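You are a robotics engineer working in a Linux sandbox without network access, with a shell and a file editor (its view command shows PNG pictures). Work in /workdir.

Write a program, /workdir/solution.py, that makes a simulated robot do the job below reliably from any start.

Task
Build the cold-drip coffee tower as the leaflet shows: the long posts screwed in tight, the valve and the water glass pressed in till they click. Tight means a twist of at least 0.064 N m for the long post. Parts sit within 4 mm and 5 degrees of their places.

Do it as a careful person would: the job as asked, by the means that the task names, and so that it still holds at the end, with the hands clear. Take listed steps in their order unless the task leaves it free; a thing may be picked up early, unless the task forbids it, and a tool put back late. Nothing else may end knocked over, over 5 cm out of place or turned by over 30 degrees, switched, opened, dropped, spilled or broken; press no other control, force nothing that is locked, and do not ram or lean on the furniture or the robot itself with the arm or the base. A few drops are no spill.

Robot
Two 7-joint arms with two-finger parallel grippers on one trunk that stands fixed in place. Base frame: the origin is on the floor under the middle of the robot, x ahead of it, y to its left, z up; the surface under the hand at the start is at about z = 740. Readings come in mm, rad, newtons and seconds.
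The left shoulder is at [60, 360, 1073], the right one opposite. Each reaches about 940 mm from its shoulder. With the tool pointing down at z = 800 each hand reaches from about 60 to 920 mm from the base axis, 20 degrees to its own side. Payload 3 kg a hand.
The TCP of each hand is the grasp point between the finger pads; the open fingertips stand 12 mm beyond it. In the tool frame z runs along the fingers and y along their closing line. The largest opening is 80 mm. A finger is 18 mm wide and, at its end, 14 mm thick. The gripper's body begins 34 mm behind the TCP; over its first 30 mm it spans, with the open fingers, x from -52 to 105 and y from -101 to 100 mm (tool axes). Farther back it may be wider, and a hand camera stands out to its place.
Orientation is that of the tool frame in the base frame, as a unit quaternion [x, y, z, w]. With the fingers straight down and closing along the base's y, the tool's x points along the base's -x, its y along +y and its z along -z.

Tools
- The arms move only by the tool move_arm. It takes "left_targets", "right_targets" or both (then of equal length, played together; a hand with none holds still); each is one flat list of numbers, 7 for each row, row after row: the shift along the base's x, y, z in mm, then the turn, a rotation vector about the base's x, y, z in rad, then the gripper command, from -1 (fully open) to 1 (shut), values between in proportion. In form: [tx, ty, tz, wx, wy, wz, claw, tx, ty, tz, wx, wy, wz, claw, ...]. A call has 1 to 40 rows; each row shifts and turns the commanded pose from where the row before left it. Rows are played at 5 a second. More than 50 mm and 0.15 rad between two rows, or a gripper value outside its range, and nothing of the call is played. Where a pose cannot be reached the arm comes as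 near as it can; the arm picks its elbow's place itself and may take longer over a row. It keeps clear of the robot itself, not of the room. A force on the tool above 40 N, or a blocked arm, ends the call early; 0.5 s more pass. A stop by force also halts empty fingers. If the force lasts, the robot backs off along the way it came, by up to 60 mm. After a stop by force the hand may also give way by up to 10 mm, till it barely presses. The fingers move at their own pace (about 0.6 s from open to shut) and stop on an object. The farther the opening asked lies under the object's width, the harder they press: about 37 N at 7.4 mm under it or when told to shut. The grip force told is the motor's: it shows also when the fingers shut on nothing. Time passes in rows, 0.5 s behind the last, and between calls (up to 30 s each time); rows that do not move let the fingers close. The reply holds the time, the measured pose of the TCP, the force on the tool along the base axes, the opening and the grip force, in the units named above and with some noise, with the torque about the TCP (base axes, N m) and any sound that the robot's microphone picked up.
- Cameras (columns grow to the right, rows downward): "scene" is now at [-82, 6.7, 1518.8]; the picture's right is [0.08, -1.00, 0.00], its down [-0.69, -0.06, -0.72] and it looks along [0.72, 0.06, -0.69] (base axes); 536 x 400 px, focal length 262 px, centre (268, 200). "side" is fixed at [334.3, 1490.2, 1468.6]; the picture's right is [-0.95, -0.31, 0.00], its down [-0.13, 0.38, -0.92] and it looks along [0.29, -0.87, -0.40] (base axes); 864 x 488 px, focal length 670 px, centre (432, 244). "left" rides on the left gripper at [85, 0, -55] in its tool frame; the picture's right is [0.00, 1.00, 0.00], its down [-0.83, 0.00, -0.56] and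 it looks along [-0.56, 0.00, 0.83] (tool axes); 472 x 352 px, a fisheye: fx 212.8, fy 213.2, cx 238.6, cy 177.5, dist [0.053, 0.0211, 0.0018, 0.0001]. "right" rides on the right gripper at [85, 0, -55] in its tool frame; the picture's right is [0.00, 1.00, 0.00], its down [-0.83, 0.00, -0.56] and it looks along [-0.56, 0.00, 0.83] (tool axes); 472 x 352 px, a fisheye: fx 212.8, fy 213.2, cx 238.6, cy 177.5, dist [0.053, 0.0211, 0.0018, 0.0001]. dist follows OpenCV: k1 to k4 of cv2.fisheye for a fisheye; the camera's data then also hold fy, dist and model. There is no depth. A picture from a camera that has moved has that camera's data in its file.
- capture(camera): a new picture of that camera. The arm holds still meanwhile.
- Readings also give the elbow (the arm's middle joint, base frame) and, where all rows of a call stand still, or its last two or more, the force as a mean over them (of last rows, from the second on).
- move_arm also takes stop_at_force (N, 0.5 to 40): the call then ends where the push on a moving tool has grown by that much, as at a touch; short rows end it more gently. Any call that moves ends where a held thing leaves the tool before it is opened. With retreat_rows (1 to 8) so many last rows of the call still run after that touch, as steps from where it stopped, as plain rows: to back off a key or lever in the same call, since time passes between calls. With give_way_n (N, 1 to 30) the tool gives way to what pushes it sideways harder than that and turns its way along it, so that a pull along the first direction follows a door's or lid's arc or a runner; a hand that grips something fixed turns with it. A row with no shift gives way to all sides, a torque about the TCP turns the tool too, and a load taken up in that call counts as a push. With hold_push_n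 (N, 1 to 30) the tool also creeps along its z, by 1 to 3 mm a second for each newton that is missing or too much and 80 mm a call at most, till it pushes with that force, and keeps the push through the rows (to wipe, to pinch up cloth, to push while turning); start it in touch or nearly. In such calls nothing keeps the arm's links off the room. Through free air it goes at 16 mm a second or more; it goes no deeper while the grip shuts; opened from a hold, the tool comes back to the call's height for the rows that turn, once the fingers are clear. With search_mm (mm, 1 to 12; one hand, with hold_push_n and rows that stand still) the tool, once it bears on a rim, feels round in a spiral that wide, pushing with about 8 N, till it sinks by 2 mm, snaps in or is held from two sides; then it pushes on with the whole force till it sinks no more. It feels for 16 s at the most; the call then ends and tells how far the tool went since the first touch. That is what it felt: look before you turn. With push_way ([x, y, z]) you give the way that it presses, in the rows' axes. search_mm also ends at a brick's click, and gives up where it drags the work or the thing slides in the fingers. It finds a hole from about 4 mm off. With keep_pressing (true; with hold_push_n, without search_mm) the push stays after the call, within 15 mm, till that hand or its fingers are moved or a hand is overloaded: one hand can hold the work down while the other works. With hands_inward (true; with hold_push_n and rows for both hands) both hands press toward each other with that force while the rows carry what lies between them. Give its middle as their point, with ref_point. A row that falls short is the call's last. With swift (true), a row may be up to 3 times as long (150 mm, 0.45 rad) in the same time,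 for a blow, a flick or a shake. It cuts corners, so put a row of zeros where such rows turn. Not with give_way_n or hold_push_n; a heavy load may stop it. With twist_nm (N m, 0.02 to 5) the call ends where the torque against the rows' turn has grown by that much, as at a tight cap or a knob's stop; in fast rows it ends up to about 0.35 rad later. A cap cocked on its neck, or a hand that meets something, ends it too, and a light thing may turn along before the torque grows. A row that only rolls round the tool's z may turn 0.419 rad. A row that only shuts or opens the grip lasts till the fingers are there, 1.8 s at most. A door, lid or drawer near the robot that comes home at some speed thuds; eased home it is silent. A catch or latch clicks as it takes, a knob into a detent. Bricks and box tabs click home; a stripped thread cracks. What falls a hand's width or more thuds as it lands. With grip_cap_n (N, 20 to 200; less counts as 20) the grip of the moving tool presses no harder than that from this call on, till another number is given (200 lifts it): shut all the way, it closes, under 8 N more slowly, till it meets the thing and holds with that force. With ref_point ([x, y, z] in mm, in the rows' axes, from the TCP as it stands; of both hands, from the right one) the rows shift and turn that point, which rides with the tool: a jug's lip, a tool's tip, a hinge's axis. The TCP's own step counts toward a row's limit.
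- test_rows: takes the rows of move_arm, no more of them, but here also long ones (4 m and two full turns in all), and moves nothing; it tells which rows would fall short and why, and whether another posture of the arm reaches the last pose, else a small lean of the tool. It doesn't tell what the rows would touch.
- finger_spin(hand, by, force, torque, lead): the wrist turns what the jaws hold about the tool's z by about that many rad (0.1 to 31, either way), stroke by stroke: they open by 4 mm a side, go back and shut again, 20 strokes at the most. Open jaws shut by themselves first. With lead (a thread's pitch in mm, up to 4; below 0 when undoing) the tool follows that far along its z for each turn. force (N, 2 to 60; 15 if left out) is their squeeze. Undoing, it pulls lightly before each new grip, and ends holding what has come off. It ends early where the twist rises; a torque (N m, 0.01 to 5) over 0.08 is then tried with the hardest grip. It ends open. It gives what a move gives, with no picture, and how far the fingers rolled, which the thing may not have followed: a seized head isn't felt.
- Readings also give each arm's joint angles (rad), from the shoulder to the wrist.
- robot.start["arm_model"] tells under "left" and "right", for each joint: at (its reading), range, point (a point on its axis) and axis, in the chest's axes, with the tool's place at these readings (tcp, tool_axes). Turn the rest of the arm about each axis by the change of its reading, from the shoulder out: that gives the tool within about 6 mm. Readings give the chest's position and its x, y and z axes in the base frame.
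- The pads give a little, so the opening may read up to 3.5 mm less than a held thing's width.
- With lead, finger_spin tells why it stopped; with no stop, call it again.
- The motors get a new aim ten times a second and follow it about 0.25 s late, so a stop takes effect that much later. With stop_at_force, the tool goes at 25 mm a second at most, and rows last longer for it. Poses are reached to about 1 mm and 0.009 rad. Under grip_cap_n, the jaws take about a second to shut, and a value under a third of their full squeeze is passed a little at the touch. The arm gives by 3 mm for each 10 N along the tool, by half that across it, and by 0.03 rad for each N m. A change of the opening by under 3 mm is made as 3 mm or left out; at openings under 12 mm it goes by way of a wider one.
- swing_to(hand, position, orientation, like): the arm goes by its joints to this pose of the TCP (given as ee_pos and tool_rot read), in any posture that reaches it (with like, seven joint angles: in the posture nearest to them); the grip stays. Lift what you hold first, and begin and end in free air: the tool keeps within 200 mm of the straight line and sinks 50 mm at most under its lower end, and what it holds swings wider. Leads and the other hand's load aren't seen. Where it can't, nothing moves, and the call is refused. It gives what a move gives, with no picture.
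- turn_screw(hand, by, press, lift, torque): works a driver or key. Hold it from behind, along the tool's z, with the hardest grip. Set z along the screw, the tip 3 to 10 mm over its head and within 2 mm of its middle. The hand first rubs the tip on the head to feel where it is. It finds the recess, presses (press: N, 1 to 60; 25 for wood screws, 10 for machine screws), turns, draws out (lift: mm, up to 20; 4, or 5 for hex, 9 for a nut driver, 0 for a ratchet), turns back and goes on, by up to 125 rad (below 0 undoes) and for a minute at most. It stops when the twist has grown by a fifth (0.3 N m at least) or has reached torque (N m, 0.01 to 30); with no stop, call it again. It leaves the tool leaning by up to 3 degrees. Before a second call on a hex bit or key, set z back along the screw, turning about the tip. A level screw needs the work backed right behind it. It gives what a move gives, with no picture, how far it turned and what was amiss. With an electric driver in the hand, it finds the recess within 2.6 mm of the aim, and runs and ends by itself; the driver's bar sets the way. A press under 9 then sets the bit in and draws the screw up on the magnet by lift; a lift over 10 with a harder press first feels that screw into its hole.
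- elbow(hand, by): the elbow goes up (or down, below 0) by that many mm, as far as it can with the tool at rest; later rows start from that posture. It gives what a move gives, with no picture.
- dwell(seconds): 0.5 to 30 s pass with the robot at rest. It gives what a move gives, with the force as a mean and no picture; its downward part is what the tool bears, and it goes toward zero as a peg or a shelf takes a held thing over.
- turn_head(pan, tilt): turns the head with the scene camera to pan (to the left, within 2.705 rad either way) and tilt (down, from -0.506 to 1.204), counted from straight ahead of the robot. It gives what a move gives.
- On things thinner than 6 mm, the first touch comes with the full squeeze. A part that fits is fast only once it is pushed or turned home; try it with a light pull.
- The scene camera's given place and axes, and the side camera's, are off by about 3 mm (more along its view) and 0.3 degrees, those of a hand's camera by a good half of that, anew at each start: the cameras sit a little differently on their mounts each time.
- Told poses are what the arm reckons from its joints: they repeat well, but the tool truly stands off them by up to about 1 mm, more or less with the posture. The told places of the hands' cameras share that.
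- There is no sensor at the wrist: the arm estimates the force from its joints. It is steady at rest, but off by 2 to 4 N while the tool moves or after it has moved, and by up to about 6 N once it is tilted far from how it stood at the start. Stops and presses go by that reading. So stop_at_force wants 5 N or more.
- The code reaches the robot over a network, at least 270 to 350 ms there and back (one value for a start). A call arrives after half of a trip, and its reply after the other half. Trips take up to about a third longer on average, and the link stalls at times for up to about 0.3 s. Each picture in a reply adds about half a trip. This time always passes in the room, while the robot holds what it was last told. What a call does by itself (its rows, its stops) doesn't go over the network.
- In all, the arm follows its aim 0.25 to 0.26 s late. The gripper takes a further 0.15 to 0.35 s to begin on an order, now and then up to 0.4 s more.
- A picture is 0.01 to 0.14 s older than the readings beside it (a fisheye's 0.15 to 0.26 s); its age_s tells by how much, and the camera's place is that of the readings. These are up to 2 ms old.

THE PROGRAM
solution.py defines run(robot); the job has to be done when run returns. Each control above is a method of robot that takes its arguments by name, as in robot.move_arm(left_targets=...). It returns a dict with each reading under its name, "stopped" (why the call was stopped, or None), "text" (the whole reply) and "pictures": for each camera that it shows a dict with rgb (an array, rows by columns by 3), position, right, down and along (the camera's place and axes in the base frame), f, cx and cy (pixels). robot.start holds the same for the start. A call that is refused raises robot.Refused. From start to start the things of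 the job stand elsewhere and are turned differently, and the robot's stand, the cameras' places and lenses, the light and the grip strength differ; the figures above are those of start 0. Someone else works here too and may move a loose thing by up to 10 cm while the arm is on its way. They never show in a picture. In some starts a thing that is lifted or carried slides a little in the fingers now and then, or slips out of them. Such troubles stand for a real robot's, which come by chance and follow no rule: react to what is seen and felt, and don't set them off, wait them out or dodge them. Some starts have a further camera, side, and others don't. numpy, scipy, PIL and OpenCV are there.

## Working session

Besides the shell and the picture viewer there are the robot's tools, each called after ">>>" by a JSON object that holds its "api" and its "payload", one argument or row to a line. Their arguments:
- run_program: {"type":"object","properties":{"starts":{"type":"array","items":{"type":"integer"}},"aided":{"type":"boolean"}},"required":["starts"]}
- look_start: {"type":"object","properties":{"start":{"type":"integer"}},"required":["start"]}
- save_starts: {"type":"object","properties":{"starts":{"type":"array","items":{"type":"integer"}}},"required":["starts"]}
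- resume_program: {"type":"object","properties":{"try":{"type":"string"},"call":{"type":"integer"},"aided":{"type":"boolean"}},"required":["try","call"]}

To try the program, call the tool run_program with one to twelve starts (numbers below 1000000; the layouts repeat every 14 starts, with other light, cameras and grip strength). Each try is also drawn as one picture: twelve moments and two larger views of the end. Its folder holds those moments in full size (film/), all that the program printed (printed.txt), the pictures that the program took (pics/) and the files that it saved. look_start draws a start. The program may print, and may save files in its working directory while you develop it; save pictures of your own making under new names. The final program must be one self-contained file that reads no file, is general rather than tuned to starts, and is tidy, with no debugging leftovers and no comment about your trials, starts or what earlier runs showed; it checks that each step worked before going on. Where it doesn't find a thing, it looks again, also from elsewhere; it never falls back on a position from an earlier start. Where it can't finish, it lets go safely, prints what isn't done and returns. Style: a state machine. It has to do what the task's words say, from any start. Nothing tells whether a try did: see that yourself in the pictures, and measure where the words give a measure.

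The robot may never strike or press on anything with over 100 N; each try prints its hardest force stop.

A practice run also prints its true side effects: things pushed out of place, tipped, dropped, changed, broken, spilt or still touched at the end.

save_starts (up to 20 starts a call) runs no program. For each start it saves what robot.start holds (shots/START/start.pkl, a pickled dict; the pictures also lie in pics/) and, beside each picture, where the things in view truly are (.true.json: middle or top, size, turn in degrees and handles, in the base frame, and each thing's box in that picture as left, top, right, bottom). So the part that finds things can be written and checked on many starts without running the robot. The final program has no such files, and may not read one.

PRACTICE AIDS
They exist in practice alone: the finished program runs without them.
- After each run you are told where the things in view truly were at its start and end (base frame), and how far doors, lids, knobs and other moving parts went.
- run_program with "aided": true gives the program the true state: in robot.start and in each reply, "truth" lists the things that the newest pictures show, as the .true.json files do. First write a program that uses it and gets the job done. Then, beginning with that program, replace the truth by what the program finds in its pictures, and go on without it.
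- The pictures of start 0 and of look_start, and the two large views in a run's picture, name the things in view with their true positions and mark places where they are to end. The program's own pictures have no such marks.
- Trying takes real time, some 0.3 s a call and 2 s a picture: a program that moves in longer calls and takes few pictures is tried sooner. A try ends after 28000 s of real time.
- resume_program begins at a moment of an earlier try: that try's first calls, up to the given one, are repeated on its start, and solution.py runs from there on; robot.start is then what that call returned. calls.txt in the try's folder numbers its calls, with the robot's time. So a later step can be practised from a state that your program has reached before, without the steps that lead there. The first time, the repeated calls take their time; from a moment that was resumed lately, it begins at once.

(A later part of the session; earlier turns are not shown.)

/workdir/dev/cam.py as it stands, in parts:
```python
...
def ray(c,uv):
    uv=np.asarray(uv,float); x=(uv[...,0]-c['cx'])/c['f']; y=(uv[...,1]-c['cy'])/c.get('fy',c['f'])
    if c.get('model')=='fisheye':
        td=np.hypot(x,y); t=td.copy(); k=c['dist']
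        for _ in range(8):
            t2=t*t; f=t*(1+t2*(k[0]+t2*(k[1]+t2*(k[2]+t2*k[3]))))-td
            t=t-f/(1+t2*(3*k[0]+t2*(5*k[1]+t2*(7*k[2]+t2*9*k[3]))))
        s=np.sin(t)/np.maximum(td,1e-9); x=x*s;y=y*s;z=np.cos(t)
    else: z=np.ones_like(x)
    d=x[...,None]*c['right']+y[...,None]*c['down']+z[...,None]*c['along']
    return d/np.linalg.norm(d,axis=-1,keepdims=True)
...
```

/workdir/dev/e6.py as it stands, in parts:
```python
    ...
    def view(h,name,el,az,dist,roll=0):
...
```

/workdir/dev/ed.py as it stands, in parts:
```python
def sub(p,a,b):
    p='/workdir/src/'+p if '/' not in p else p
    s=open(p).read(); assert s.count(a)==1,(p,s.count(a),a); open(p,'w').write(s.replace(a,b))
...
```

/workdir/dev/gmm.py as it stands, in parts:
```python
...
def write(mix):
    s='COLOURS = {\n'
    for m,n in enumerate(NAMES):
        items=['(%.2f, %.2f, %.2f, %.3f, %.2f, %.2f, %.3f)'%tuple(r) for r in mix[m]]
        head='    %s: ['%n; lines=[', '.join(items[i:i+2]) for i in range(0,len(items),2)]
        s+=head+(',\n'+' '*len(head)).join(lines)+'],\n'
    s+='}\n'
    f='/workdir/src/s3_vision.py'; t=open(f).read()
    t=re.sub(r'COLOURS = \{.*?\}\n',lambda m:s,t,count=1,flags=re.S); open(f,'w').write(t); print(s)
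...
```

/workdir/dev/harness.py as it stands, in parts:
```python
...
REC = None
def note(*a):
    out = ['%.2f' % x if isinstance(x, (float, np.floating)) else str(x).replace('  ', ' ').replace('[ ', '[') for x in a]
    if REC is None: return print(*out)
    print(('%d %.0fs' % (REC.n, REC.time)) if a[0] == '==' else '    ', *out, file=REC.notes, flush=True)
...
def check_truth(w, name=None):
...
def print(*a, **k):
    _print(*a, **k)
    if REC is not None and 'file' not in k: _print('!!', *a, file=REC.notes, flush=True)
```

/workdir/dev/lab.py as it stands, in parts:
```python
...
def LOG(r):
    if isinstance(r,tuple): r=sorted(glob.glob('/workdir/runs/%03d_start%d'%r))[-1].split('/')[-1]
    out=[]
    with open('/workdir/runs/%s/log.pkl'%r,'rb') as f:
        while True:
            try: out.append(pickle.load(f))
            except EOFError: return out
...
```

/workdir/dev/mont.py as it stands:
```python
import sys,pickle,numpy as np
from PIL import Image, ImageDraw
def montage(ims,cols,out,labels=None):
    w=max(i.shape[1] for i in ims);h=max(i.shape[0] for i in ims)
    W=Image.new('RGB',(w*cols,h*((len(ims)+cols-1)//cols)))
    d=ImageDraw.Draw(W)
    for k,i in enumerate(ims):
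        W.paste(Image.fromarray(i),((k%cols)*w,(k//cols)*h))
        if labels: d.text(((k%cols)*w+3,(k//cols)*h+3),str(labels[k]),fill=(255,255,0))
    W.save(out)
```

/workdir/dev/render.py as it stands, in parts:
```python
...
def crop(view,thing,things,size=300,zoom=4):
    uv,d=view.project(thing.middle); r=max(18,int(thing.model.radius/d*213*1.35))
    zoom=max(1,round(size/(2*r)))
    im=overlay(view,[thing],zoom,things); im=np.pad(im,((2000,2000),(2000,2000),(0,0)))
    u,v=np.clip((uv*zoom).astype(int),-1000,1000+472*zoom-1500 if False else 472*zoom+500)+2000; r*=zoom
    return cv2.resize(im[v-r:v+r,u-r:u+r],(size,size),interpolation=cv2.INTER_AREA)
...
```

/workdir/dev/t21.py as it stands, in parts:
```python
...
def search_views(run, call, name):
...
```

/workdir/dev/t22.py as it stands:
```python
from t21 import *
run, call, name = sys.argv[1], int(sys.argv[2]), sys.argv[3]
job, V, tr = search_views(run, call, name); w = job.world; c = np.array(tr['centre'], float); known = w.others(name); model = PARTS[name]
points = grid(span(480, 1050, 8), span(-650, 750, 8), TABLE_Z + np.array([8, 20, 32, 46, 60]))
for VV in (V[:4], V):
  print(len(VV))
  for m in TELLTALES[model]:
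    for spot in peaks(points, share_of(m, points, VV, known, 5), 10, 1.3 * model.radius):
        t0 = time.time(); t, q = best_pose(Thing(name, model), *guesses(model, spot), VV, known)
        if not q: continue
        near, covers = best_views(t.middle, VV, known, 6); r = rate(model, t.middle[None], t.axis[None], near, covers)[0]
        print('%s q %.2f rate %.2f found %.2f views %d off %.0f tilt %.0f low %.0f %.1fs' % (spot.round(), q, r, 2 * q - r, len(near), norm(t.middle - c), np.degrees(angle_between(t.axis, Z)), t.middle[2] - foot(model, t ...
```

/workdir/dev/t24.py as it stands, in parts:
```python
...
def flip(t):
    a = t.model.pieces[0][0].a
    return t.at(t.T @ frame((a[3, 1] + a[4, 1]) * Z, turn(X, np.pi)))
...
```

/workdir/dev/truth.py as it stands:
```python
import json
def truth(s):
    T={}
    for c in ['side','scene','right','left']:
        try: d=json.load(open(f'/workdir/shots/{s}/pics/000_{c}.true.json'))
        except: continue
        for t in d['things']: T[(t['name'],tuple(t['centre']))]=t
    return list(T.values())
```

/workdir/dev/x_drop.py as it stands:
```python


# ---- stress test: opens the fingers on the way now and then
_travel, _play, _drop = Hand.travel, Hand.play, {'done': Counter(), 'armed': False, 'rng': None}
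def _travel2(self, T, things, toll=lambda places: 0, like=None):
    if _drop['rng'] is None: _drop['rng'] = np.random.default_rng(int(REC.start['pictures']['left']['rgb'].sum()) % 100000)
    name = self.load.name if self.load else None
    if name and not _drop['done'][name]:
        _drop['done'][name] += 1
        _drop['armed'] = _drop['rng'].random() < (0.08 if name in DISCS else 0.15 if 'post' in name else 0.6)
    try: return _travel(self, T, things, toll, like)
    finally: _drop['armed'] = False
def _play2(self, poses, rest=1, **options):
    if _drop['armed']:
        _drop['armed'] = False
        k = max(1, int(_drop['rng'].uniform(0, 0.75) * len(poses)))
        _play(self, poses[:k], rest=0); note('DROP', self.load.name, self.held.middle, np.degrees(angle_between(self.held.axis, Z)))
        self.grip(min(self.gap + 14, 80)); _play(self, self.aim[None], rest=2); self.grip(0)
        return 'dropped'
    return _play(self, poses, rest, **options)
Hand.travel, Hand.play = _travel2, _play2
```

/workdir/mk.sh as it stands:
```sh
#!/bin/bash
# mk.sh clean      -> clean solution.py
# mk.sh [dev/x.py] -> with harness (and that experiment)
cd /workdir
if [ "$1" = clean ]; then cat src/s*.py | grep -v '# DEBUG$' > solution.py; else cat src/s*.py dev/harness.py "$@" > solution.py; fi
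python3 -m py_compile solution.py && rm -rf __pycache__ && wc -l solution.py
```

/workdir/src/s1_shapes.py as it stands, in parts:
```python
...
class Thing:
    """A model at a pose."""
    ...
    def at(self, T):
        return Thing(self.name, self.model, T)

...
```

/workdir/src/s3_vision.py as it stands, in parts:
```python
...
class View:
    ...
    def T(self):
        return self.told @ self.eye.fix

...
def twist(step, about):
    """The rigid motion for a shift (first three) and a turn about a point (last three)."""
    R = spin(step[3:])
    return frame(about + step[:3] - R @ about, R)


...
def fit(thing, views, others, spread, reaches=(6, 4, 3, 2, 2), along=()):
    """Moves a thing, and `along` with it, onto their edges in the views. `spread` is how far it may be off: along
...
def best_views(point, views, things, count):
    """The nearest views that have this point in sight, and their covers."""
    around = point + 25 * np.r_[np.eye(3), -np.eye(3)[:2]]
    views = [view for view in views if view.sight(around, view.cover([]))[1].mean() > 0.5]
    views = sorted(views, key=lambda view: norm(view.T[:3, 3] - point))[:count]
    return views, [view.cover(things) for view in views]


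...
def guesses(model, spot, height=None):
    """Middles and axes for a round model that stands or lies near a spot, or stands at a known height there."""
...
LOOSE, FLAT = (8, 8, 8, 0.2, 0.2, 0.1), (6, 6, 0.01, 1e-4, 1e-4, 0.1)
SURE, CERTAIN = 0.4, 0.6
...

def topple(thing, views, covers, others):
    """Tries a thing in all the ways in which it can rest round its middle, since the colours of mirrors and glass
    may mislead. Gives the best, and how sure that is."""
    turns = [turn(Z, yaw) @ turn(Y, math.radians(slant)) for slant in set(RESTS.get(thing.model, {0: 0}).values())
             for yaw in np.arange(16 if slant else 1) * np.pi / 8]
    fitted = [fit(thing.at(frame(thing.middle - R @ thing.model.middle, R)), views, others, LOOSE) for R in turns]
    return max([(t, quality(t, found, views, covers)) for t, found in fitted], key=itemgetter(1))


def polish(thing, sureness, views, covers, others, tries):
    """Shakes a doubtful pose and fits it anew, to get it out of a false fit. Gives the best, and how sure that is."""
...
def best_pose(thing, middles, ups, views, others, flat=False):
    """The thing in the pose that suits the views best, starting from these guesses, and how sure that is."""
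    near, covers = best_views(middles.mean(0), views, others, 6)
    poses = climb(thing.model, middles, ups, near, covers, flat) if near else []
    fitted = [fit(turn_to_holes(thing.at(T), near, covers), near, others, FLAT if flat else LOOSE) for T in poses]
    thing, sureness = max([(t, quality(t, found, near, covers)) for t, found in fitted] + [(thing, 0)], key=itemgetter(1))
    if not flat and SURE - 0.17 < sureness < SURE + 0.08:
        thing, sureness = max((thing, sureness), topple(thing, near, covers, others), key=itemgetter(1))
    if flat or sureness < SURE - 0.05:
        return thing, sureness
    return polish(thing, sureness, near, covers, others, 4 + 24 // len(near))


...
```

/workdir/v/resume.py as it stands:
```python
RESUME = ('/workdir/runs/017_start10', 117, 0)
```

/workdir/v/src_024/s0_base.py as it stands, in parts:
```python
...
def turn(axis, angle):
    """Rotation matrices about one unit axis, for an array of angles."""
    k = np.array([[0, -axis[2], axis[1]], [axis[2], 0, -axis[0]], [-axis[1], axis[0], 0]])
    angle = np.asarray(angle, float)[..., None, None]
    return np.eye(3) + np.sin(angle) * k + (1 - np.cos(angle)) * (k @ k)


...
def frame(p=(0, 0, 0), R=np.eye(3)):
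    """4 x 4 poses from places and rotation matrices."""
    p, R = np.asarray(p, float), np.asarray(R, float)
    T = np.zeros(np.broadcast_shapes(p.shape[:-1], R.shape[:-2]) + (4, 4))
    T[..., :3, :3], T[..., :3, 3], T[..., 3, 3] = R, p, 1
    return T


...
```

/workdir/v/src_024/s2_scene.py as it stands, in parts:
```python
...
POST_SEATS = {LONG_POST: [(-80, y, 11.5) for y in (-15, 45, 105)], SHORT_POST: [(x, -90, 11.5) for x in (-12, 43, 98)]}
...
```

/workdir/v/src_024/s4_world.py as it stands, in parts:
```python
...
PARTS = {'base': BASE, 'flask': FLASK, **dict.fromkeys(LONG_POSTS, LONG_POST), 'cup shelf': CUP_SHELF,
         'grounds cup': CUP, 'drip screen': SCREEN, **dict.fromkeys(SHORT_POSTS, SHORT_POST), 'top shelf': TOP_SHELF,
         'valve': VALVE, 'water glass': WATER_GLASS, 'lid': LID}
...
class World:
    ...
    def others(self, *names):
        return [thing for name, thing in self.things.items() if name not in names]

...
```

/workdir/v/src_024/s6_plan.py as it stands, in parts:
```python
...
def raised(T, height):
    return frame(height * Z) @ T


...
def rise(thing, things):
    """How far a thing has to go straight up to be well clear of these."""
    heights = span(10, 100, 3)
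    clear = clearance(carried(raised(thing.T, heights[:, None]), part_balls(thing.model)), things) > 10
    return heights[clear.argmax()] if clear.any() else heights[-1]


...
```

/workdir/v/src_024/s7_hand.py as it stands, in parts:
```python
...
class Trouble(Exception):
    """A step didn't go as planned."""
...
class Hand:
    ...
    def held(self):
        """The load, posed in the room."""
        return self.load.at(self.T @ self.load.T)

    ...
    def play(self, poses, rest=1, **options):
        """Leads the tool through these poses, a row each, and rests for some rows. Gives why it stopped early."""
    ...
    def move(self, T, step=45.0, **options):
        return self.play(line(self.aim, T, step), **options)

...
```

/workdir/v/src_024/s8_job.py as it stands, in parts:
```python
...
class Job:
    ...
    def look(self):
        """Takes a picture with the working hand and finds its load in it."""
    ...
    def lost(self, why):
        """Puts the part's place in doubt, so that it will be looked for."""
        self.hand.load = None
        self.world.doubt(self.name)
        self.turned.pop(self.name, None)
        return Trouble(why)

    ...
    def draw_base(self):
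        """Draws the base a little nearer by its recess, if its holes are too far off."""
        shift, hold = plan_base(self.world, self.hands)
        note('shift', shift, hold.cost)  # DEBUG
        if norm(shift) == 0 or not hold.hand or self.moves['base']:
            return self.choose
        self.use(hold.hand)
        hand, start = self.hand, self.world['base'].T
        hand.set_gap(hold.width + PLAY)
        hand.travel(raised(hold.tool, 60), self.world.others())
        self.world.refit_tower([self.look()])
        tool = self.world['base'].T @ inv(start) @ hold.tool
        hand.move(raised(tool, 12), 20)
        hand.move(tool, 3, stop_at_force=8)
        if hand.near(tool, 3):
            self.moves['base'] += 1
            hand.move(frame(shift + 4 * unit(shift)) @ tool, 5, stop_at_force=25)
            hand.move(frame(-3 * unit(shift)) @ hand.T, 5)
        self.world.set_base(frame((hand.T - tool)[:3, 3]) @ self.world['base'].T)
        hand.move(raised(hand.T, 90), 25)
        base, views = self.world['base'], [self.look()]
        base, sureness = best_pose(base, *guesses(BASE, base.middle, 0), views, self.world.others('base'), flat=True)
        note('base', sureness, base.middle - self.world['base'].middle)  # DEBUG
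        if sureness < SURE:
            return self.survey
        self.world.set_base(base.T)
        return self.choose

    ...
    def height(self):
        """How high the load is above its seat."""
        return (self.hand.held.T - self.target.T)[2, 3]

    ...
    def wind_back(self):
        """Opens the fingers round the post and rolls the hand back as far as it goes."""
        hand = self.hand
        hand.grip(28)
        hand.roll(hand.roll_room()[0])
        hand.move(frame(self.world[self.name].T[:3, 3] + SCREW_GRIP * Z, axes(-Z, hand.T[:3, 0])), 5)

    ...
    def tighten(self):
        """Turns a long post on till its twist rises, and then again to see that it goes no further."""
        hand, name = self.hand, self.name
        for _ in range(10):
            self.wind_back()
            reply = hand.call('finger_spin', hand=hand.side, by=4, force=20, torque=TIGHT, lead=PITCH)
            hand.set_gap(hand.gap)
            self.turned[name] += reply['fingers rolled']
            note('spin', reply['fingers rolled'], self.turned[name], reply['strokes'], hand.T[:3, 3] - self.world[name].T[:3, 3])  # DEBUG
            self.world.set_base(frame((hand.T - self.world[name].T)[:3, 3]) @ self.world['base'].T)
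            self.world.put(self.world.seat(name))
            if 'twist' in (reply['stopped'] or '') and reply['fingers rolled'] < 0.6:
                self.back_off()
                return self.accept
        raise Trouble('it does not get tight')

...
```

```bash
cd /workdir; sed -n 172,226p runs/024_start101/notes.txt | cut -c1-170; sed -n 308,322p runs/024_start102/notes.txt | cut -c1-170
```

```text
316 766s == search grounds cup
     found [[(0.68, 'grounds cup', [740, 8, 768])]]
     TRUTH grounds cup [-0.1 0.2 -0.7] 80 base [0.4 1. -0. ] 0
324 777s == found grounds cup
324 777s == choose grounds cup
     plan grounds cup r c5.8 tilt65 phi-15 h66 seat
324 777s == grasp grounds cup
     follow 0.60 [-1.41 -0.12 0.03] 0.54
     follow 0.62 [-0.31 -0.05 0.5 ] 0.18
     gap -1.20 [0.43 -0.18 -0.02]
333 802s == lift grounds cup
     [334] move_arm: stopped in row 4 (right hand): the held thing left the tool; the commanded pose is now the measured one
      held 0.18 [(0.22, 10), (0.23, 18)]
     load [0. -0. 0.] 0.00 gap 39.00 WRONG [-33.7 -10.2 -32.9] tilt 0 yaw 0.0
!! grounds cup: stopped in row 4 (right hand): the held thing left the tool; the commanded pose is now the measured one
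335 804s == recover grounds cup
      held 0.18 [(0.17, 31), (0.18, 15)]
     load [-17.24  0.32  7.02] 5.82 gap 3.40 WRONG [-33.9 -12.6 -16.7] tilt 13 yaw 0.0
337 807s == find_rest grounds cup
337 807s == carry grounds cup
     setting r c2.4 tilt71 phi-9 h70
338 818s == lay grounds cup
      held 0.17 [(0.17, 9), (0.19, 30)]
     load [-48.18  0.05 -22.97] 44.43 gap 3.00 WRONG [-13.6 -4.6 -5.6] tilt 53 yaw 0.0
     [340] move_arm: stopped in row 8 (right hand): the force on the tool changed by as much as was asked; the commanded pose now l
!! grounds cup: the right hand met something
340 821s == recover grounds cup
      held 0.20 [(0.12, 2), (0.14, 4)]
     load [0. -0. -0.] 0.00 gap 3.00 WRONG [-13.7 -3.9 -9. ] tilt 27 yaw 0.0
342 823s == find_rest grounds cup
342 823s == carry grounds cup
     setting r c0.3 tilt8 phi35 h67
343 842s == lay grounds cup
      held 0.20 [(0.18, 12), (0.2, 8)]
     load [-0. -0. 0.] 0.00 gap 3.00 WRONG [-5.5 14.6 5.9] tilt 52 yaw 0.0
     [346] move_arm: stopped in row 14 (right hand): the force on the tool changed by as much as was asked; the commanded pose now 
348 853s == search grounds cup
     found [[(0.66, 'grounds cup', [650, -71, 778])]]
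     TRUTH grounds cup [0.4 -0. -0.9] 80 base [0.4 1. -0. ] 0
356 865s == found grounds cup
356 865s == choose grounds cup
     plan grounds cup r c5.0 tilt5 phi-75 h32 [657.2 -85.37 776.77]
356 865s == grasp grounds cup
     follow 0.58 [0.59 0.09 0.51] 0.39
     follow 0.60 [0.01 0.09 -0.3 ] 0.40
     gap -1.20 [0.32 -0.56 0.14]
365 911s == lift grounds cup
367 913s == carry grounds cup
     setting r c0.8 tilt5 phi-75 h32
368 922s == lay grounds cup
     [371] move_arm: stopped in row 6 (right hand): the force on the tool changed by as much as was asked; the commanded pose now l
373 931s == search grounds cup
     found [[(0.63, 'grounds cup', [647, -95, 778])]]
     TRUTH grounds cup [0.4 0.3 -1. ] 80 base [0.4 1. -0. ] 0
381 942s == found grounds cup
460 1007s == choose top shelf
     plan valve l c6.6 tilt2 phi-75 h26 [631.6 298.97 761.23]
460 1007s == grasp valve
     follow 0.74 [0.9  0.52 -0.3 ] 0.97
     follow 0.74 [0.02 0.06 0.28] 0.51
     gap -0.90 [0.32 -0.08 -0.63]
470 1044s == lift valve
472 1046s == carry valve
     setting l c0.4 tilt0 phi-75 h26
473 1054s == lay valve
     [476] move_arm: stopped in row 5 (left hand): the force on the tool changed by as much as was asked; the commanded pose now li
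478 1063s == search valve
     found [[(0.73, 'valve', [630, 298, 761])]]
     TRUTH valve [0.8 -0.4 -0.5] 76 base [-0.3 0.1 -0. ] 0
486 1073s == found valve
```

```bash
cd /workdir; ./py - <<'EOF'
from ed import *
sub('s3_vision.py', '''def topple(thing''', '''def right_way_round(thing, views, others, margin):
    """A post end for end, if that suits the views better by a margin. Otherwise the thing as it is."""
    if thing.model not in POST_SEATS:
        return thing
    shoulders = thing.model.pieces[0][0].a[3:5, 1]
    ways = thing, thing.at(thing.T @ frame(shoulders.sum() * Z, turn(X, np.pi)))
    (_, found), (other, better) = (fit(way, views, others, (1, 1, 1, 0.01, 0.01, 0.01)) for way in ways)
    return other if better > found + margin else thing


def topple(thing''')
sub('s3_vision.py', '''    if not flat and SURE - 0.17 < sureness < SURE + 0.08:
        thing, sureness = max((thing, sureness), topple(thing, near, covers, others), key=itemgetter(1))
    if flat or sureness < SURE - 0.05:
        return thing, sureness
    return polish(thing, sureness, near, covers, others, 4 + 24 // len(near))
''', '''    if not flat and SURE - 0.17 < sureness < SURE + 0.08:
        thing, sureness = max((thing, sureness), topple(thing, near, covers, others), key=itemgetter(1))
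    if flat or sureness < SURE - 0.05:
        return thing, sureness
    return polish(right_way_round(thing, near, others, 0), sureness, near, covers, others, 4 + 24 // len(near))
''')
sub('s8_job.py', '''            self.look()
            if stopped:
                raise Trouble(stopped)
            if rise(hand.held, self.world.others()) < 12:
                break
        return self.carry
''', '''            view = self.look()
            if stopped:
                raise Trouble(stopped)
            if rise(hand.held, self.world.others()) < 12:
                break
        held, view.held = view.held.pop(), []
        hand.load = held.at(inv(hand.T) @ right_way_round(held, [view], self.world.others(), 0.1).T)
        return self.carry
'''.replace("        held, view.held = view.held.pop(), []\n", "        held = view.held.pop()\n"))
sub('s8_job.py', '''        raise Trouble('it does not get tight')''', '''        raise self.lost('it does not get tight')''')
sub('s8_job.py', "        for _ in range(10):\n            self.wind_back()", "        for _ in range(8):\n            self.wind_back()")
EOF
grep -n "spin \|stroke" runs/023_start3[1346]/notes.txt | cut -c1-110 | head -30
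```

```text
runs/023_start31/notes.txt:44:     spin 1.52 22.80 3 [-0.06  0.54 115.8 ]
runs/023_start31/notes.txt:46:     spin 0.04 22.83 2 [-0.1  0.1 115.9]
runs/023_start31/notes.txt:67:     stroke 4.05 [-2.11 -1.27 115. ]
runs/023_start31/notes.txt:68:     stroke 3.76 [-2.31 -1.57 114.8 ]
runs/023_start31/notes.txt:69:     stroke 3.74 [-1.71 -0.27 114.8 ]
runs/023_start31/notes.txt:70:     stroke 3.73 [-1.01 -1.87 114.6 ]
runs/023_start31/notes.txt:71:     stroke 3.74 [-1.71 -0.37 115.5 ]
runs/023_start31/notes.txt:72:     stroke 2.25 [-1.21 -1.37 114.8 ]
runs/023_start31/notes.txt:75:     spin 1.54 22.81 4 [-1.11 -0.67 115.7 ]
runs/023_start31/notes.txt:77:     spin 0.04 22.85 2 [-0.2 -0.8 116.3]
runs/023_start31/notes.txt:113:     stroke 3.96 [-0.52  1.44 115.2 ]
runs/023_start31/notes.txt:114:     stroke 1.52 [0.78  1.54 115.8 ]
runs/023_start31/notes.txt:117:     spin 2.50 23.90 3 [1.48  0.74 116.4 ]
runs/023_start31/notes.txt:119:     spin 0.04 23.93 2 [0.4  0.2 115.8]
runs/023_start33/notes.txt:42:     stroke 3.98 [1.57  1.26 114.8 ]
runs/023_start33/notes.txt:43:     stroke 3.95 [1.57  0.86 114.9 ]
runs/023_start33/notes.txt:44:     stroke 1.53 [0.57  1.96 115.6 ]
runs/023_start33/notes.txt:47:     spin 2.37 23.78 3 [1.27  0.96 116.1 ]
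runs/023_start33/notes.txt:49:     spin 0.04 23.81 2 [0.6 -0.8 116.2]
runs/023_start33/notes.txt:74:     spin 1.54 22.76 3 [-0.33  0.03 115.8 ]
runs/023_start33/notes.txt:76:     spin 0.04 22.80 2 [0.4  0.1 115.8]
runs/023_start33/notes.txt:97:     stroke 1.80 [-0.63 -2.04 115.5 ]
runs/023_start33/notes.txt:100:     spin 1.96 23.31 3 [-1.93 -0.94 115.2 ]
runs/023_start33/notes.txt:102:     spin 0.04 23.35 2 [-0.2 -0.2 116.4]
runs/023_start34/notes.txt:44:     stroke 1.20 [0.08  0.23 115.9 ]
runs/023_start34/notes.txt:47:     spin 2.37 23.81 3 [-0.22  0.33 115. ]
runs/023_start34/notes.txt:49:     spin 0.04 23.84 2 [0.4  0.1 116.2]
runs/023_start34/notes.txt:72:     spin 1.52 22.74 3 [-1.32  0.54 115.6 ]
runs/023_start34/notes.txt:74:     spin 0.04 22.77 2 [0.5 -0.1 116. ]
runs/023_start34/notes.txt:95:     stroke 3.77 [-2.19 -0.51 115.6 ]
```

```bash
cd /workdir; ./py t22.py 024_start103 114 'long post 1' | head -3; ./mk.sh clean; ./py undef.py | head
```

```text
4
[773. 334. 800.] q 0.70 rate 0.72 found 0.68 views 4 off 147 tilt 73 low 751 1.5s True False
[710. 270. 760.] q 0.69 rate 0.71 found 0.66 views 4 off 147 tilt 105 low 754 0.4s True False
2123 solution.py
unused local ranges in surface
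unused local k in surface
undefined self in top
unused local kind in genexpr
unused local around in best_views
unused local rim in slide
unused local band in slide
unused local covers in find_fixtures
unused local eye in find_fixtures
unused local free in find_way
```

```bash
cd /workdir; ./py - <<'EOF'
from t24 import *
name = 'long post 1'
job, V, tr = search_views('024_start103', 114, name); known = job.world.others(name); model = PARTS[name]
ims = []
for spot in ([773., 334, 800], [710., 270, 760], [741., 304, 775]):
    t, q = best_pose(Thing(name, model), *guesses(model, np.array(spot)), V, known); near, covers = best_views(t.middle, V, known, 6)
    print(q, t.middle, t.axis, [[round(fit(u, near, known, s)[1], 2) for u in (t, flip(t))] for s in ((1, 1, 1, .01, .01, .01), (1.5, 1.5, 1.5, .03, .03, .03), LOOSE)])
    ims.append(np.hstack([crop(v, t, [t] + known, 380) for v in near]))
cv2.imwrite('/workdir/v/a.png', np.vstack(ims[:2])[..., ::-1])
EOF
```

```text
0.7488094202709481 [742.34 305.35 775.68] [0.69 0.65 0.32] [[np.float64(0.78), np.float64(0.69)], [np.float64(0.77), np.float64(0.69)], [np.float64(0.78), np.float64(0.69)]]
0.7504078891061654 [742.25 305.22 776.01] [0.69 0.65 0.32] [[np.float64(0.78), np.float64(0.69)], [np.float64(0.78), np.float64(0.69)], [np.float64(0.77), np.float64(0.7)]]
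0.7519564253181674 [742.34 305.36 775.77] [0.69 0.65 0.32] [[np.float64(0.78), np.float64(0.69)], [np.float64(0.77), np.float64(0.69)], [np.float64(0.77), np.float64(0.69)]]
```

```bash
cd /workdir; cat py; head -20 dev/lab.py;  ./py t22.py 024_start103 114 'long post 1' | head -3
```

```text
#!/bin/bash
# run a script (or stdin) with dev/ on the path
cd /workdir/dev; PYTHONPATH=/workdir/dev:$PYTHONPATH OMP_NUM_THREADS=1 python3 "$@"
"""offline helpers: exec the src modules into one namespace"""
import glob,pickle,sys,time,os
sys.path.insert(0,'/workdir/dev')
for f in sorted(glob.glob('/workdir/src/s*.py')):
    exec(compile(open(f).read(),f,'exec'),globals())
exec(compile(open('/workdir/dev/harness.py').read(),'harness','exec'),globals())
from mont import montage
from truth import truth
np.set_printoptions(suppress=True,precision=2,linewidth=170)
def heading(v): return np.arctan2(v[..., 1], v[..., 0])
def L(r): return pickle.load(open('/workdir/runs/%s/pics.pkl'%r,'rb'))
MODELS={'tower base':BASE,'cup shelf':CUP_SHELF,'top shelf':TOP_SHELF,'long post':LONG_POST,'short post':SHORT_POST,'coffee flask':FLASK,'grounds cup':CUP,'drip screen':SCREEN,'drip valve':VALVE,'water glass':WATER_GLASS,'walnut lid':LID}
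def LOG(r):
    if isinstance(r,tuple): r=sorted(glob.glob('/workdir/runs/%03d_start%d'%r))[-1].split('/')[-1]
    out=[]
    with open('/workdir/runs/%s/log.pkl'%r,'rb') as f:
        while True:
            try: out.append(pickle.load(f))
            except EOFError: return out
CAMERA = frame((85, 0, -55), np.c_[Y, (-0.8262, 0, -0.5633), (-0.5633, 0, 0.8262)])
4
[773. 334. 800.] q 0.70 rate 0.72 found 0.68 views 4 off 147 tilt 73 low 751 1.5s True False
[710. 270. 760.] q 0.69 rate 0.71 found 0.66 views 4 off 147 tilt 105 low 754 0.4s True False
```

```bash
cd /workdir; ./py - <<'EOF'
from t24 import *
name = 'long post 1'
job, V, tr = search_views('024_start103', 114, name); known = job.world.others(name); model = PARTS[name]
rng = np.random.default_rng(1)
for k in range(8):
    spot = np.array([[773., 334, 800], [710., 270, 760]][k % 2]) + rng.normal(size=3) * 2
    t, q = best_pose(Thing(name, model), *guesses(model, spot), V, known); near, covers = best_views(t.middle, V, known, 6)
    print('%.2f' % q, t.middle, t.axis, np.array([[fit(u, near, known, s)[1] for u in (t, flip(t))] for s in ((1, 1, 1, .01, .01, .01), (1.5, 1.5, 1.5, .03, .03, .03), LOOSE)]).ravel())
EOF
```

```text
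0.75 [742.36 305.36 775.66] [0.69 0.65 0.32] [0.77 0.69 0.77 0.69 0.77 0.69]
0.75 [742.34 305.36 775.75] [0.69 0.65 0.32] [0.77 0.69 0.77 0.69 0.77 0.69]
0.70 [742.39 305.38 776.04] [0.7  0.65 0.3 ] [0.76 0.7  0.77 0.69 0.77 0.7 ]
0.75 [742.34 305.37 775.72] [0.69 0.65 0.32] [0.77 0.69 0.77 0.69 0.77 0.69]
0.70 [742.33 305.34 775.84] [0.69 0.65 0.31] [0.77 0.69 0.77 0.69 0.78 0.69]
0.75 [742.34 305.36 775.74] [0.69 0.65 0.32] [0.78 0.69 0.78 0.69 0.78 0.69]
0.75 [742.28 305.32 775.81] [0.69 0.65 0.32] [0.78 0.69 0.77 0.69 0.78 0.69]
0.75 [742.35 305.37 775.71] [0.69 0.65 0.32] [0.77 0.69 0.77 0.69 0.78 0.69]
```

>>> {"api": "run_program", "payload": {
  "starts": [50,51,53,55]
}}

```text
start 50: the program ran to its end; ended at 1313 s after 557 calls; force stops 0; side effects: none; picture: runs/025_start50/film.png
truly, at the start (base frame, mm): tower base middle [737.0, -3.0, 749.0], turned -90.0 degrees; cup shelf middle [803.0, 386.0, 773.0], turned -90.0 degrees; top shelf middle [806.0, -372.0, 774.0], turned -102.0 degrees; short post middle [751.0, 247.0, 795.0], turned -90.0 degrees; short post middle [806.0, 247.0, 795.0], turned -90.0 degrees; short post middle [861.0, 247.0, 795.0], turned -90.0 degrees; coffee flask middle [672.0, -202.0, 786.0], turned -34.0 degrees; grounds cup middle [676.0, -290.0, 785.0], turned -102.0 degrees; drip screen middle [615.0, -343.0, 767.0], turned -99.0 degrees; walnut lid middle [630.0, 232.0, 764.0], turned -141.0 degrees; long post middle [683.0, 442.0, 819.0], turned -90.0 degrees; long post middle [683.0, 382.0, 819.0], turned -90.0 degrees; long post middle [683.0, 322.0, 819.0], turned -90.0 degrees; drip valve middle [616.0, -106.0, 752.0], turned 36.0 degrees; water glass middle [915.0, -232.0, 779.0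], turned -163.0 degrees; glassware board middle [763.0, -314.0, 769.0], turned -102.0 degrees
truly, at the end (base frame, mm): tower base middle [706.0, -25.0, 749.0], turned -96.0 degrees; cup shelf middle [707.0, -26.0, 881.0], turned 143.0 degrees; top shelf middle [708.0, -25.0, 962.0], turned -97.0 degrees; short post middle [645.0, -18.0, 919.0], turned -118.0 degrees; short post middle [732.0, -82.0, 919.0], turned -96.0 degrees; short post middle [744.0, 24.0, 919.0], turned -106.0 degrees; coffee flask middle [707.0, -25.0, 787.0], turned -21.0 degrees; grounds cup middle [707.0, -25.0, 867.0], turned -55.0 degrees; drip screen middle [708.0, -26.0, 901.0], turned -56.0 degrees; walnut lid middle [709.0, -27.0, 1066.0], turned -1.0 degrees; long post middle [768.0, -32.0, 815.0], turned -27.0 degrees; long post middle [670.0, -75.0, 815.0], turned -81.0 degrees; long post middle [681.0, 32.0, 815.0], turned -111.0 degrees; drip valve middle [708.0, -26.0, 962.0], turned 161.0 degrees; water glass middle [708.0, -26.0, 1019.0], turned 123.0 degrees
top shelf: it does not go home
top shelf: it does not go home
water glass: it lies otherwise than it did
lid: it has slipped out
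The tower is built.

start 51: the program ran to its end; ended at 1075 s after 470 calls; force stops 0; side effects: none; picture: runs/025_start51/film.png
truly, at the start (base frame, mm): tower base middle [746.0, 101.0, 749.0], turned -72.0 degrees; cup shelf middle [797.0, 415.0, 773.0], turned -92.0 degrees; top shelf middle [832.0, -278.0, 774.0], turned -82.0 degrees; short post middle [741.0, 278.0, 795.0], turned -92.0 degrees; short post middle [796.0, 277.0, 795.0], turned -92.0 degrees; short post middle [851.0, 275.0, 795.0], turned -92.0 degrees; coffee flask middle [660.0, -149.0, 786.0], turned -91.0 degrees; grounds cup middle [577.0, -289.0, 766.0], turned 82.0 degrees; drip screen middle [637.0, -376.0, 763.0], turned -22.0 degrees; walnut lid middle [591.0, 211.0, 754.0], turned 118.0 degrees; long post middle [679.0, 476.0, 819.0], turned -92.0 degrees; long post middle [677.0, 416.0, 819.0], turned -92.0 degrees; long post middle [675.0, 356.0, 819.0], turned -92.0 degrees; drip valve middle [561.0, -35.0, 752.0], turned -166.0 degrees; water glass middle [873.0, -113.0, 779.0], turned 11.0 degrees; post board middle [756.0, 368.0, 754.0], turned -92.0 degrees
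truly, at the end (base frame, mm): tower base middle [742.0, 104.0, 749.0], turned -74.0 degrees; cup shelf middle [742.0, 104.0, 881.0], turned -74.0 degrees; top shelf middle [742.0, 104.0, 962.0], turned -74.0 degrees; short post middle [757.0, 164.0, 919.0], turned -88.0 degrees; short post middle [682.0, 87.0, 919.0], turned -102.0 degrees; short post middle [786.0, 60.0, 919.0], turned -98.0 degrees; coffee flask middle [742.0, 104.0, 787.0], turned -97.0 degrees; grounds cup middle [742.0, 104.0, 867.0], turned 98.0 degrees; drip screen middle [742.0, 104.0, 901.0], turned 144.0 degrees; walnut lid middle [743.0, 103.0, 1066.0], turned -168.0 degrees; long post middle [726.0, 44.0, 815.0], turned -157.0 degrees; long post middle [697.0, 147.0, 815.0], turned -130.0 degrees; long post middle [801.0, 121.0, 815.0], turned -152.0 degrees; drip valve middle [742.0, 103.0, 962.0], turned 59.0 degrees; water glass middle [742.0, 103.0, 1019.0], turned -38.0 degrees
water glass: it lies otherwise than it did
The tower is built.

start 53: the program ran to its end; ended at 1203 s after 514 calls; force stops 0; side effects: none; picture: runs/025_start53/film.png
truly, at the start (base frame, mm): tower base middle [734.0, -13.0, 749.0], turned -74.0 degrees; cup shelf middle [805.0, 375.0, 773.0], turned -88.0 degrees; top shelf middle [820.0, -343.0, 774.0], turned -76.0 degrees; short post middle [757.0, 235.0, 795.0], turned -88.0 degrees; short post middle [812.0, 237.0, 795.0], turned -88.0 degrees; short post middle [867.0, 238.0, 795.0], turned -88.0 degrees; coffee flask middle [591.0, -180.0, 779.0], turned -112.0 degrees; grounds cup middle [676.0, -410.0, 783.0], turned -87.0 degrees; drip screen middle [680.0, -492.0, 757.0], turned 166.0 degrees; walnut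 lid middle [720.0, 166.0, 759.0], turned 101.0 degrees; long post middle [683.0, 428.0, 819.0], turned -88.0 degrees; long post middle [685.0, 368.0, 819.0], turned -88.0 degrees; long post middle [687.0, 308.0, 819.0], turned -88.0 degrees; drip valve middle [707.0, -120.0, 751.0], turned -57.0 degrees; water glass middle [862.0, -202.0, 778.0], turned -36.0 degrees; glassware board middle [755.0, -311.0, 769.0], turned -76.0 degrees
truly, at the end (base frame, mm): tower base middle [706.0, 7.0, 749.0], turned -73.0 degrees; cup shelf middle [705.0, 8.0, 881.0], turned -74.0 degrees; top shelf middle [705.0, 9.0, 962.0], turned -74.0 degrees; short post middle [720.0, 68.0, 919.0], turned -116.0 degrees; short post middle [646.0, -10.0, 919.0], turned -141.0 degrees; short post middle [750.0, -35.0, 919.0], turned -118.0 degrees; coffee flask middle [706.0, 8.0, 787.0], turned -72.0 degrees; grounds cup middle [705.0, 9.0, 867.0], turned -51.0 degrees; drip screen middle [704.0, 9.0, 901.0], turned -144.0 degrees; walnut lid middle [705.0, 7.0, 1066.0], turned 106.0 degrees; long post middle [691.0, -53.0, 815.0], turned -146.0 degrees; long post middle [661.0, 50.0, 815.0], turned -116.0 degrees; long post middle [765.0, 25.0, 815.0], turned -58.0 degrees; drip valve middle [705.0, 8.0, 962.0], turned -156.0 degrees; water glass middle [705.0, 8.0, 1019.0], turned 171.0 degrees
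valve: it has slipped out
The tower is built.

start 55: the program ran to its end; ended at 1048 s after 460 calls; force stops 0; side effects: none; picture: runs/025_start55/film.png
truly, at the start (base frame, mm): tower base middle [778.0, 92.0, 749.0], turned -110.0 degrees; cup shelf middle [810.0, 426.0, 773.0], turned -92.0 degrees; top shelf middle [815.0, -276.0, 774.0], turned -92.0 degrees; short post middle [752.0, 290.0, 795.0], turned -92.0 degrees; short post middle [807.0, 288.0, 795.0], turned -92.0 degrees; short post middle [862.0, 286.0, 795.0], turned -92.0 degrees; coffee flask middle [632.0, -131.0, 786.0], turned -68.0 degrees; grounds cup middle [676.0, -314.0, 783.0], turned -100.0 degrees; drip screen middle [720.0, -401.0, 757.0], turned 74.0 degrees; walnut lid middle [635.0, 297.0, 764.0], turned -180.0 degrees; long post middle [692.0, 488.0, 819.0], turned -92.0 degrees; long post middle [690.0, 428.0, 819.0], turned -92.0 degrees; long post middle [687.0, 368.0, 819.0], turned -92.0 degrees; drip valve middle [698.0, -71.0, 751.0], turned -78.0 degrees; water glass middle [852.0, -9.0, 769.0], turned -87.0 degrees; glassware board middle [762.0, -226.0, 769.0], turned -92.0 degrees
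truly, at the end (base frame, mm): tower base middle [745.0, 110.0, 749.0], turned -114.0 degrees; cup shelf middle [745.0, 110.0, 881.0], turned -113.0 degrees; top shelf middle [746.0, 110.0, 962.0], turned -114.0 degrees; short post middle [688.0, 135.0, 919.0], turned -101.0 degrees; short post middle [752.0, 48.0, 919.0], turned -109.0 degrees; short post middle [795.0, 147.0, 919.0], turned -111.0 degrees; coffee flask middle [746.0, 110.0, 787.0], turned -58.0 degrees; grounds cup middle [745.0, 110.0, 867.0], turned -65.0 degrees; drip screen middle [745.0, 109.0, 901.0], turned 114.0 degrees; walnut lid middle [746.0, 110.0, 1066.0], turned -135.0 degrees; long post middle [802.0, 85.0, 815.0], turned -111.0 degrees; long post middle [696.0, 73.0, 815.0], turned -88.0 degrees; long post middle [739.0, 172.0, 815.0], turned -129.0 degrees; drip valve middle [746.0, 110.0, 962.0], turned 69.0 degrees; water glass middle [746.0, 110.0, 1019.0], turned 141.0 degrees
The tower is built.
```

```bash
cd /workdir; cp solution.py v/solution_025.py; cp -r src v/src_025
ls runs/025_start50 runs/025_start50/film | head -40
```

```text
runs/025_start50:
calls.txt
film
film.png
pics
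printed.txt
solution.py

runs/025_start50/film:
00_0s.png
01_35s.png
02_106s.png
03_134s.png
04_211s.png
05_307s.png
06_444s.png
07_618s.png
08_853s.png
09_999s.png
10_1172s.png
11_1313s.png
```

View /workdir/runs/025_start50/film.png

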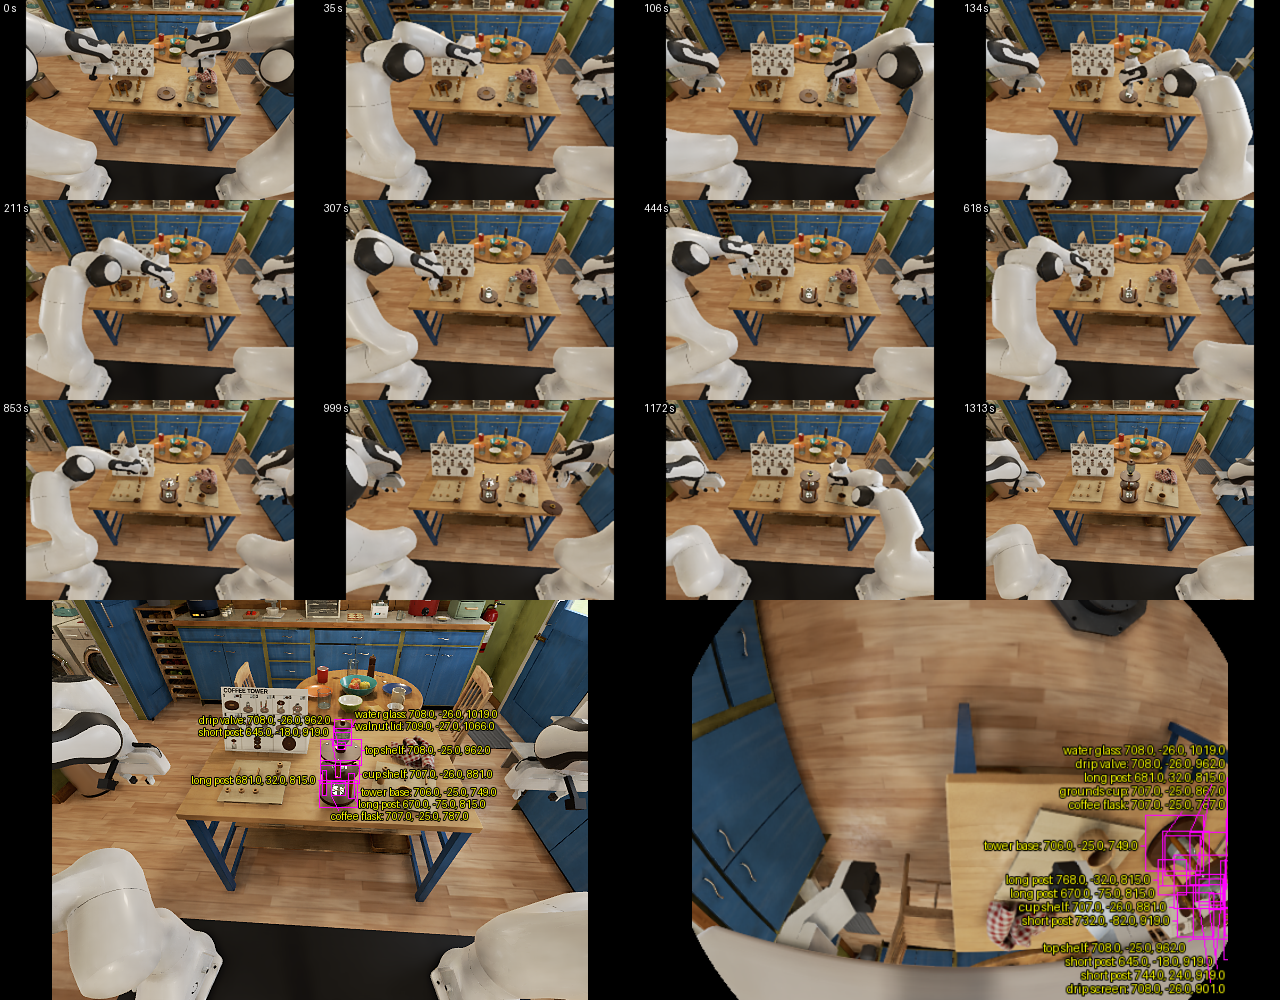

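```bash
cd /workdir; cat rs.sh; grep -h "^     shift" runs/02[1-4]*/notes.txt | sort | uniq | cut -c1-50 | tr '\n' ';'; grep -B4 -A1 "go home" runs/02[1-4]*/notes.txt | grep -v "move_arm\|--" | cut -c10-150 | head -50
```

```text
#!/bin/bash
# rs.sh folder call [index] [experiment.py]
cd /workdir; echo "RESUME = ('/workdir/runs/$1', $2, ${3:-0})" > v/resume.py; ./mk.sh v/resume.py $4
     shift [-12.  0.  0.] 0.05;     shift [-30. 18.  0.] 0.05;     shift [-30. 18.  0.] 0.07;     shift [-36. -18.  0.] 0.07;     shift [-42. 18.  0.] 0.04;     shift [-42. 18.  0.] 0.15;     shift [-6. 0. 0.] 0.04;     shift [0. 0. 0.] 0.03;     shift [0. 0. 0.] 0.04;     shift [0. 0. 0.] 0.05;     shift [0. 0. 0.] 0.07;start29/notes.txt-     press 14.94
start29/notes.txt-     load 0.35 [-0.53 -0.15 -0.46] 0.11 gap 12.00 WRONG [-0.1 -0.3 -15.2] tilt -5 yaw 0.0
start29/notes.txt-     press 15.23
start29/notes.txt:!! drip screen: it does not go home
start29/notes.txt-310 729s == recover drip screen
start29/notes.txt-      held [0.21 0.29 0.23 0.3 0.16 0.34 0.14] [0.2, 9.3, 12.3, 10.9, 12.1, 7.7, 15.3] True
start29/notes.txt-     load 0.21 [-0.16 0.02 -0.06] 0.04 gap 12.00 WRONG [-0.1 0.1 -4.5] tilt 0 yaw 0.0
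start29/notes.txt-     press 4.50
start29/notes.txt:!! drip screen: it does not go home
start29/notes.txt-350 808s == recover drip screen
start29/notes.txt-      held [0.42 0.67 0.74 0.74 0.67 0.57 0.74] [0.3, 8.6, 9.0, 9.4, 8.4, 7.2, 9.5] True
start29/notes.txt-     load 0.74 [5.58 0.09 -7.9 ] 1.39 gap 55.90 WRONG [0. -7.8 0.5] tilt 16 yaw 0.0
start29/notes.txt-     press 3.93
start29/notes.txt:!! water glass: it does not go home
start29/notes.txt-663 1374s == recover water glass
start40/notes.txt-      held [0.09 0.27 0.21 0.12 0.25 0.14 0.15] [0.2, 11.0, 14.3, 7.0, 9.3, 3.8, 9.8] True
start40/notes.txt-     load 0.09 [-0.11 0.03 -0.11] 0.01 gap 11.80 WRONG [-0.3 -1. -5.6] tilt -0 yaw 0.0
start40/notes.txt-     press 4.89
start40/notes.txt:!! drip screen: it does not go home
start40/notes.txt-336 833s == recover drip screen
start40/notes.txt-      held [0.05 0.28 0.26 0.18 0.09 0.12 0.1 ] [0.2, 9.4, 11.6, 7.4, 6.8, 10.4, 3.8] True
start40/notes.txt-     load 0.05 [-0.11 -0.2  0.01] 0.03 gap 11.80 WRONG [0.8 0. -5.6] tilt -0 yaw 0.0
start40/notes.txt-     press 4.76
start40/notes.txt:!! drip screen: it does not go home
start40/notes.txt-351 860s == recover drip screen
start38/notes.txt-     press 9.45
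start38/notes.txt-     press 9.05
start38/notes.txt:!! top shelf: it does not go home
start38/notes.txt-395 919s == recover top shelf
```

```bash
cd /workdir; for f in runs/02[1-4]*/notes.txt; do s=$(grep -h "^     shift" $f | head -1); case "$s" in *-42*|*-36*) echo $f $s;; esac; done; ./py - <<'EOF'
from render import *
for r in sorted(glob.glob('/workdir/runs/02[1-4]*')):
    log = LOG(r.split('/')[-1]); B = []
    for n, k, x in log:
        tt = x.get('truth') if isinstance(x, dict) else None
        tt = tt['things'] if isinstance(tt, dict) else tt or []
        B += [t for t in tt if t['name'] == 'tower base']
    if B: print(r[-8:], round(norm(np.subtract(B[-1]['centre'], B[0]['centre']))), B[-1]['yaw'] - B[0]['yaw'], end=' | ')
EOF
cat > dev/x_wig.py <<'EOF'
def experiment(job):
    hand = job.hand; note('height', job.height())
    for amp in (0.03, 0.05):
        c = job.target.T[:3, 3]
        poses = np.array([twist(np.r_[0, 0, 0, a * Z], c) @ hand.aim for a in amp * np.array([0, 0, .5, 1, .5, 0, -.5, -1, -.5, 0])])
        s = hand.play(poses, hold_push_n=14, push_way=[0, 0, -1]); note(s, 'height', job.height(), REC.last['text'][:600])
    hand.move(raised(hand.T, 0.5)); job.look(); note('height', job.height()); check_truth(job.world, 'top shelf'); note([t for t in REC.truth['things'] if t['name'] == 'top shelf'] if isinstance(REC.truth, dict) else [t for t in REC.truth if t['name'] == 'top shelf'])
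EOF
./rs.sh 023_start38 395 0 dev/x_wig.py
```

```text
runs/023_start36/notes.txt shift [-36. -18. 0.] 0.07
runs/023_start41/notes.txt shift [-42. 18. 0.] 0.04
runs/024_start100/notes.txt shift [-42. 18. 0.] 0.15
1_start0 2 -1.0 | _start12 29 -1.0 | 1_start4 3 -3.0 | 1_start7 4 -2.0 | _start29 7 -1.0 | _start32 6 -4.0 | _start35 1 -1.0 | _start40 30 4.0 | _start31 5 -4.0 | _start33 2 -4.0 | _start34 10 1.0 | _start36 37 -5.0 | _start37 6 -2.0 | _start38 0 -3.0 | _start39 31 2.0 | _start41 43 -4.0 | start100 37 2.0 | start101 1 -1.0 | start102 3 -1.0 | start103 0 0.0 | 2262 solution.py
```

>>> {"api": "resume_program", "payload": {
  "try": "023_start38",
  "call": 395,
  "aided": true
}}

```text
start 38: the program ran to its end; ended at 927 s after 4 calls; force stops 0; side effects: wj high shelf is still touched; picture: runs/026_start38/film.png
truly, at the start (base frame, mm): tower base middle [690.0, 67.0, 749.0], turned -97.0 degrees; cup shelf middle [759.0, 438.0, 773.0], turned -88.0 degrees; top shelf middle [822.0, -308.0, 774.0], turned -93.0 degrees; short post middle [712.0, 298.0, 795.0], turned -88.0 degrees; short post middle [767.0, 300.0, 795.0], turned -88.0 degrees; short post middle [822.0, 302.0, 795.0], turned -88.0 degrees; coffee flask middle [903.0, -154.0, 786.0], turned -131.0 degrees; grounds cup middle [571.0, -225.0, 766.0], turned 92.0 degrees; drip screen middle [603.0, -379.0, 762.0], turned -140.0 degrees; walnut lid middle [592.0, 202.0, 754.0], turned -92.0 degrees; long post middle [637.0, 491.0, 819.0], turned -88.0 degrees; long post middle [639.0, 431.0, 819.0], turned -88.0 degrees; long post middle [641.0, 371.0, 819.0], turned -88.0 degrees; drip valve middle [812.0, -174.0, 762.0], turned 30.0 degrees; water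 glass middle [639.0, -84.0, 769.0], turned 170.0 degrees; glassware board middle [769.0, -258.0, 769.0], turned -93.0 degrees
truly, at the end (base frame, mm): tower base middle [690.0, 67.0, 749.0], turned -100.0 degrees; cup shelf middle [689.0, 68.0, 881.0], turned -100.0 degrees; top shelf middle [690.0, 68.0, 971.0], turned -102.0 degrees; short post middle [628.0, 78.0, 919.0], turned -120.0 degrees; short post middle [710.0, 10.0, 919.0], turned -119.0 degrees; short post middle [729.0, 115.0, 919.0], turned -89.0 degrees; coffee flask middle [689.0, 67.0, 787.0], turned -96.0 degrees; grounds cup middle [689.0, 66.0, 867.0], turned 131.0 degrees; drip screen middle [689.0, 65.0, 901.0], turned -139.0 degrees; walnut lid middle [592.0, 202.0, 754.0], turned -92.0 degrees; long post middle [751.0, 57.0, 815.0], turned -168.0 degrees; long post middle [650.0, 20.0, 815.0], turned -160.0 degrees; long post middle [669.0, 126.0, 815.0], turned -101.0 degrees; drip valve middle [812.0, -174.0, 762.0], turned 29.0 degrees; water glass middle [639.0, -84.0, 769.0], turned 170.0 degrees; post board middle [721.0, 388.0, 754.0], turned -88.0 degrees
```

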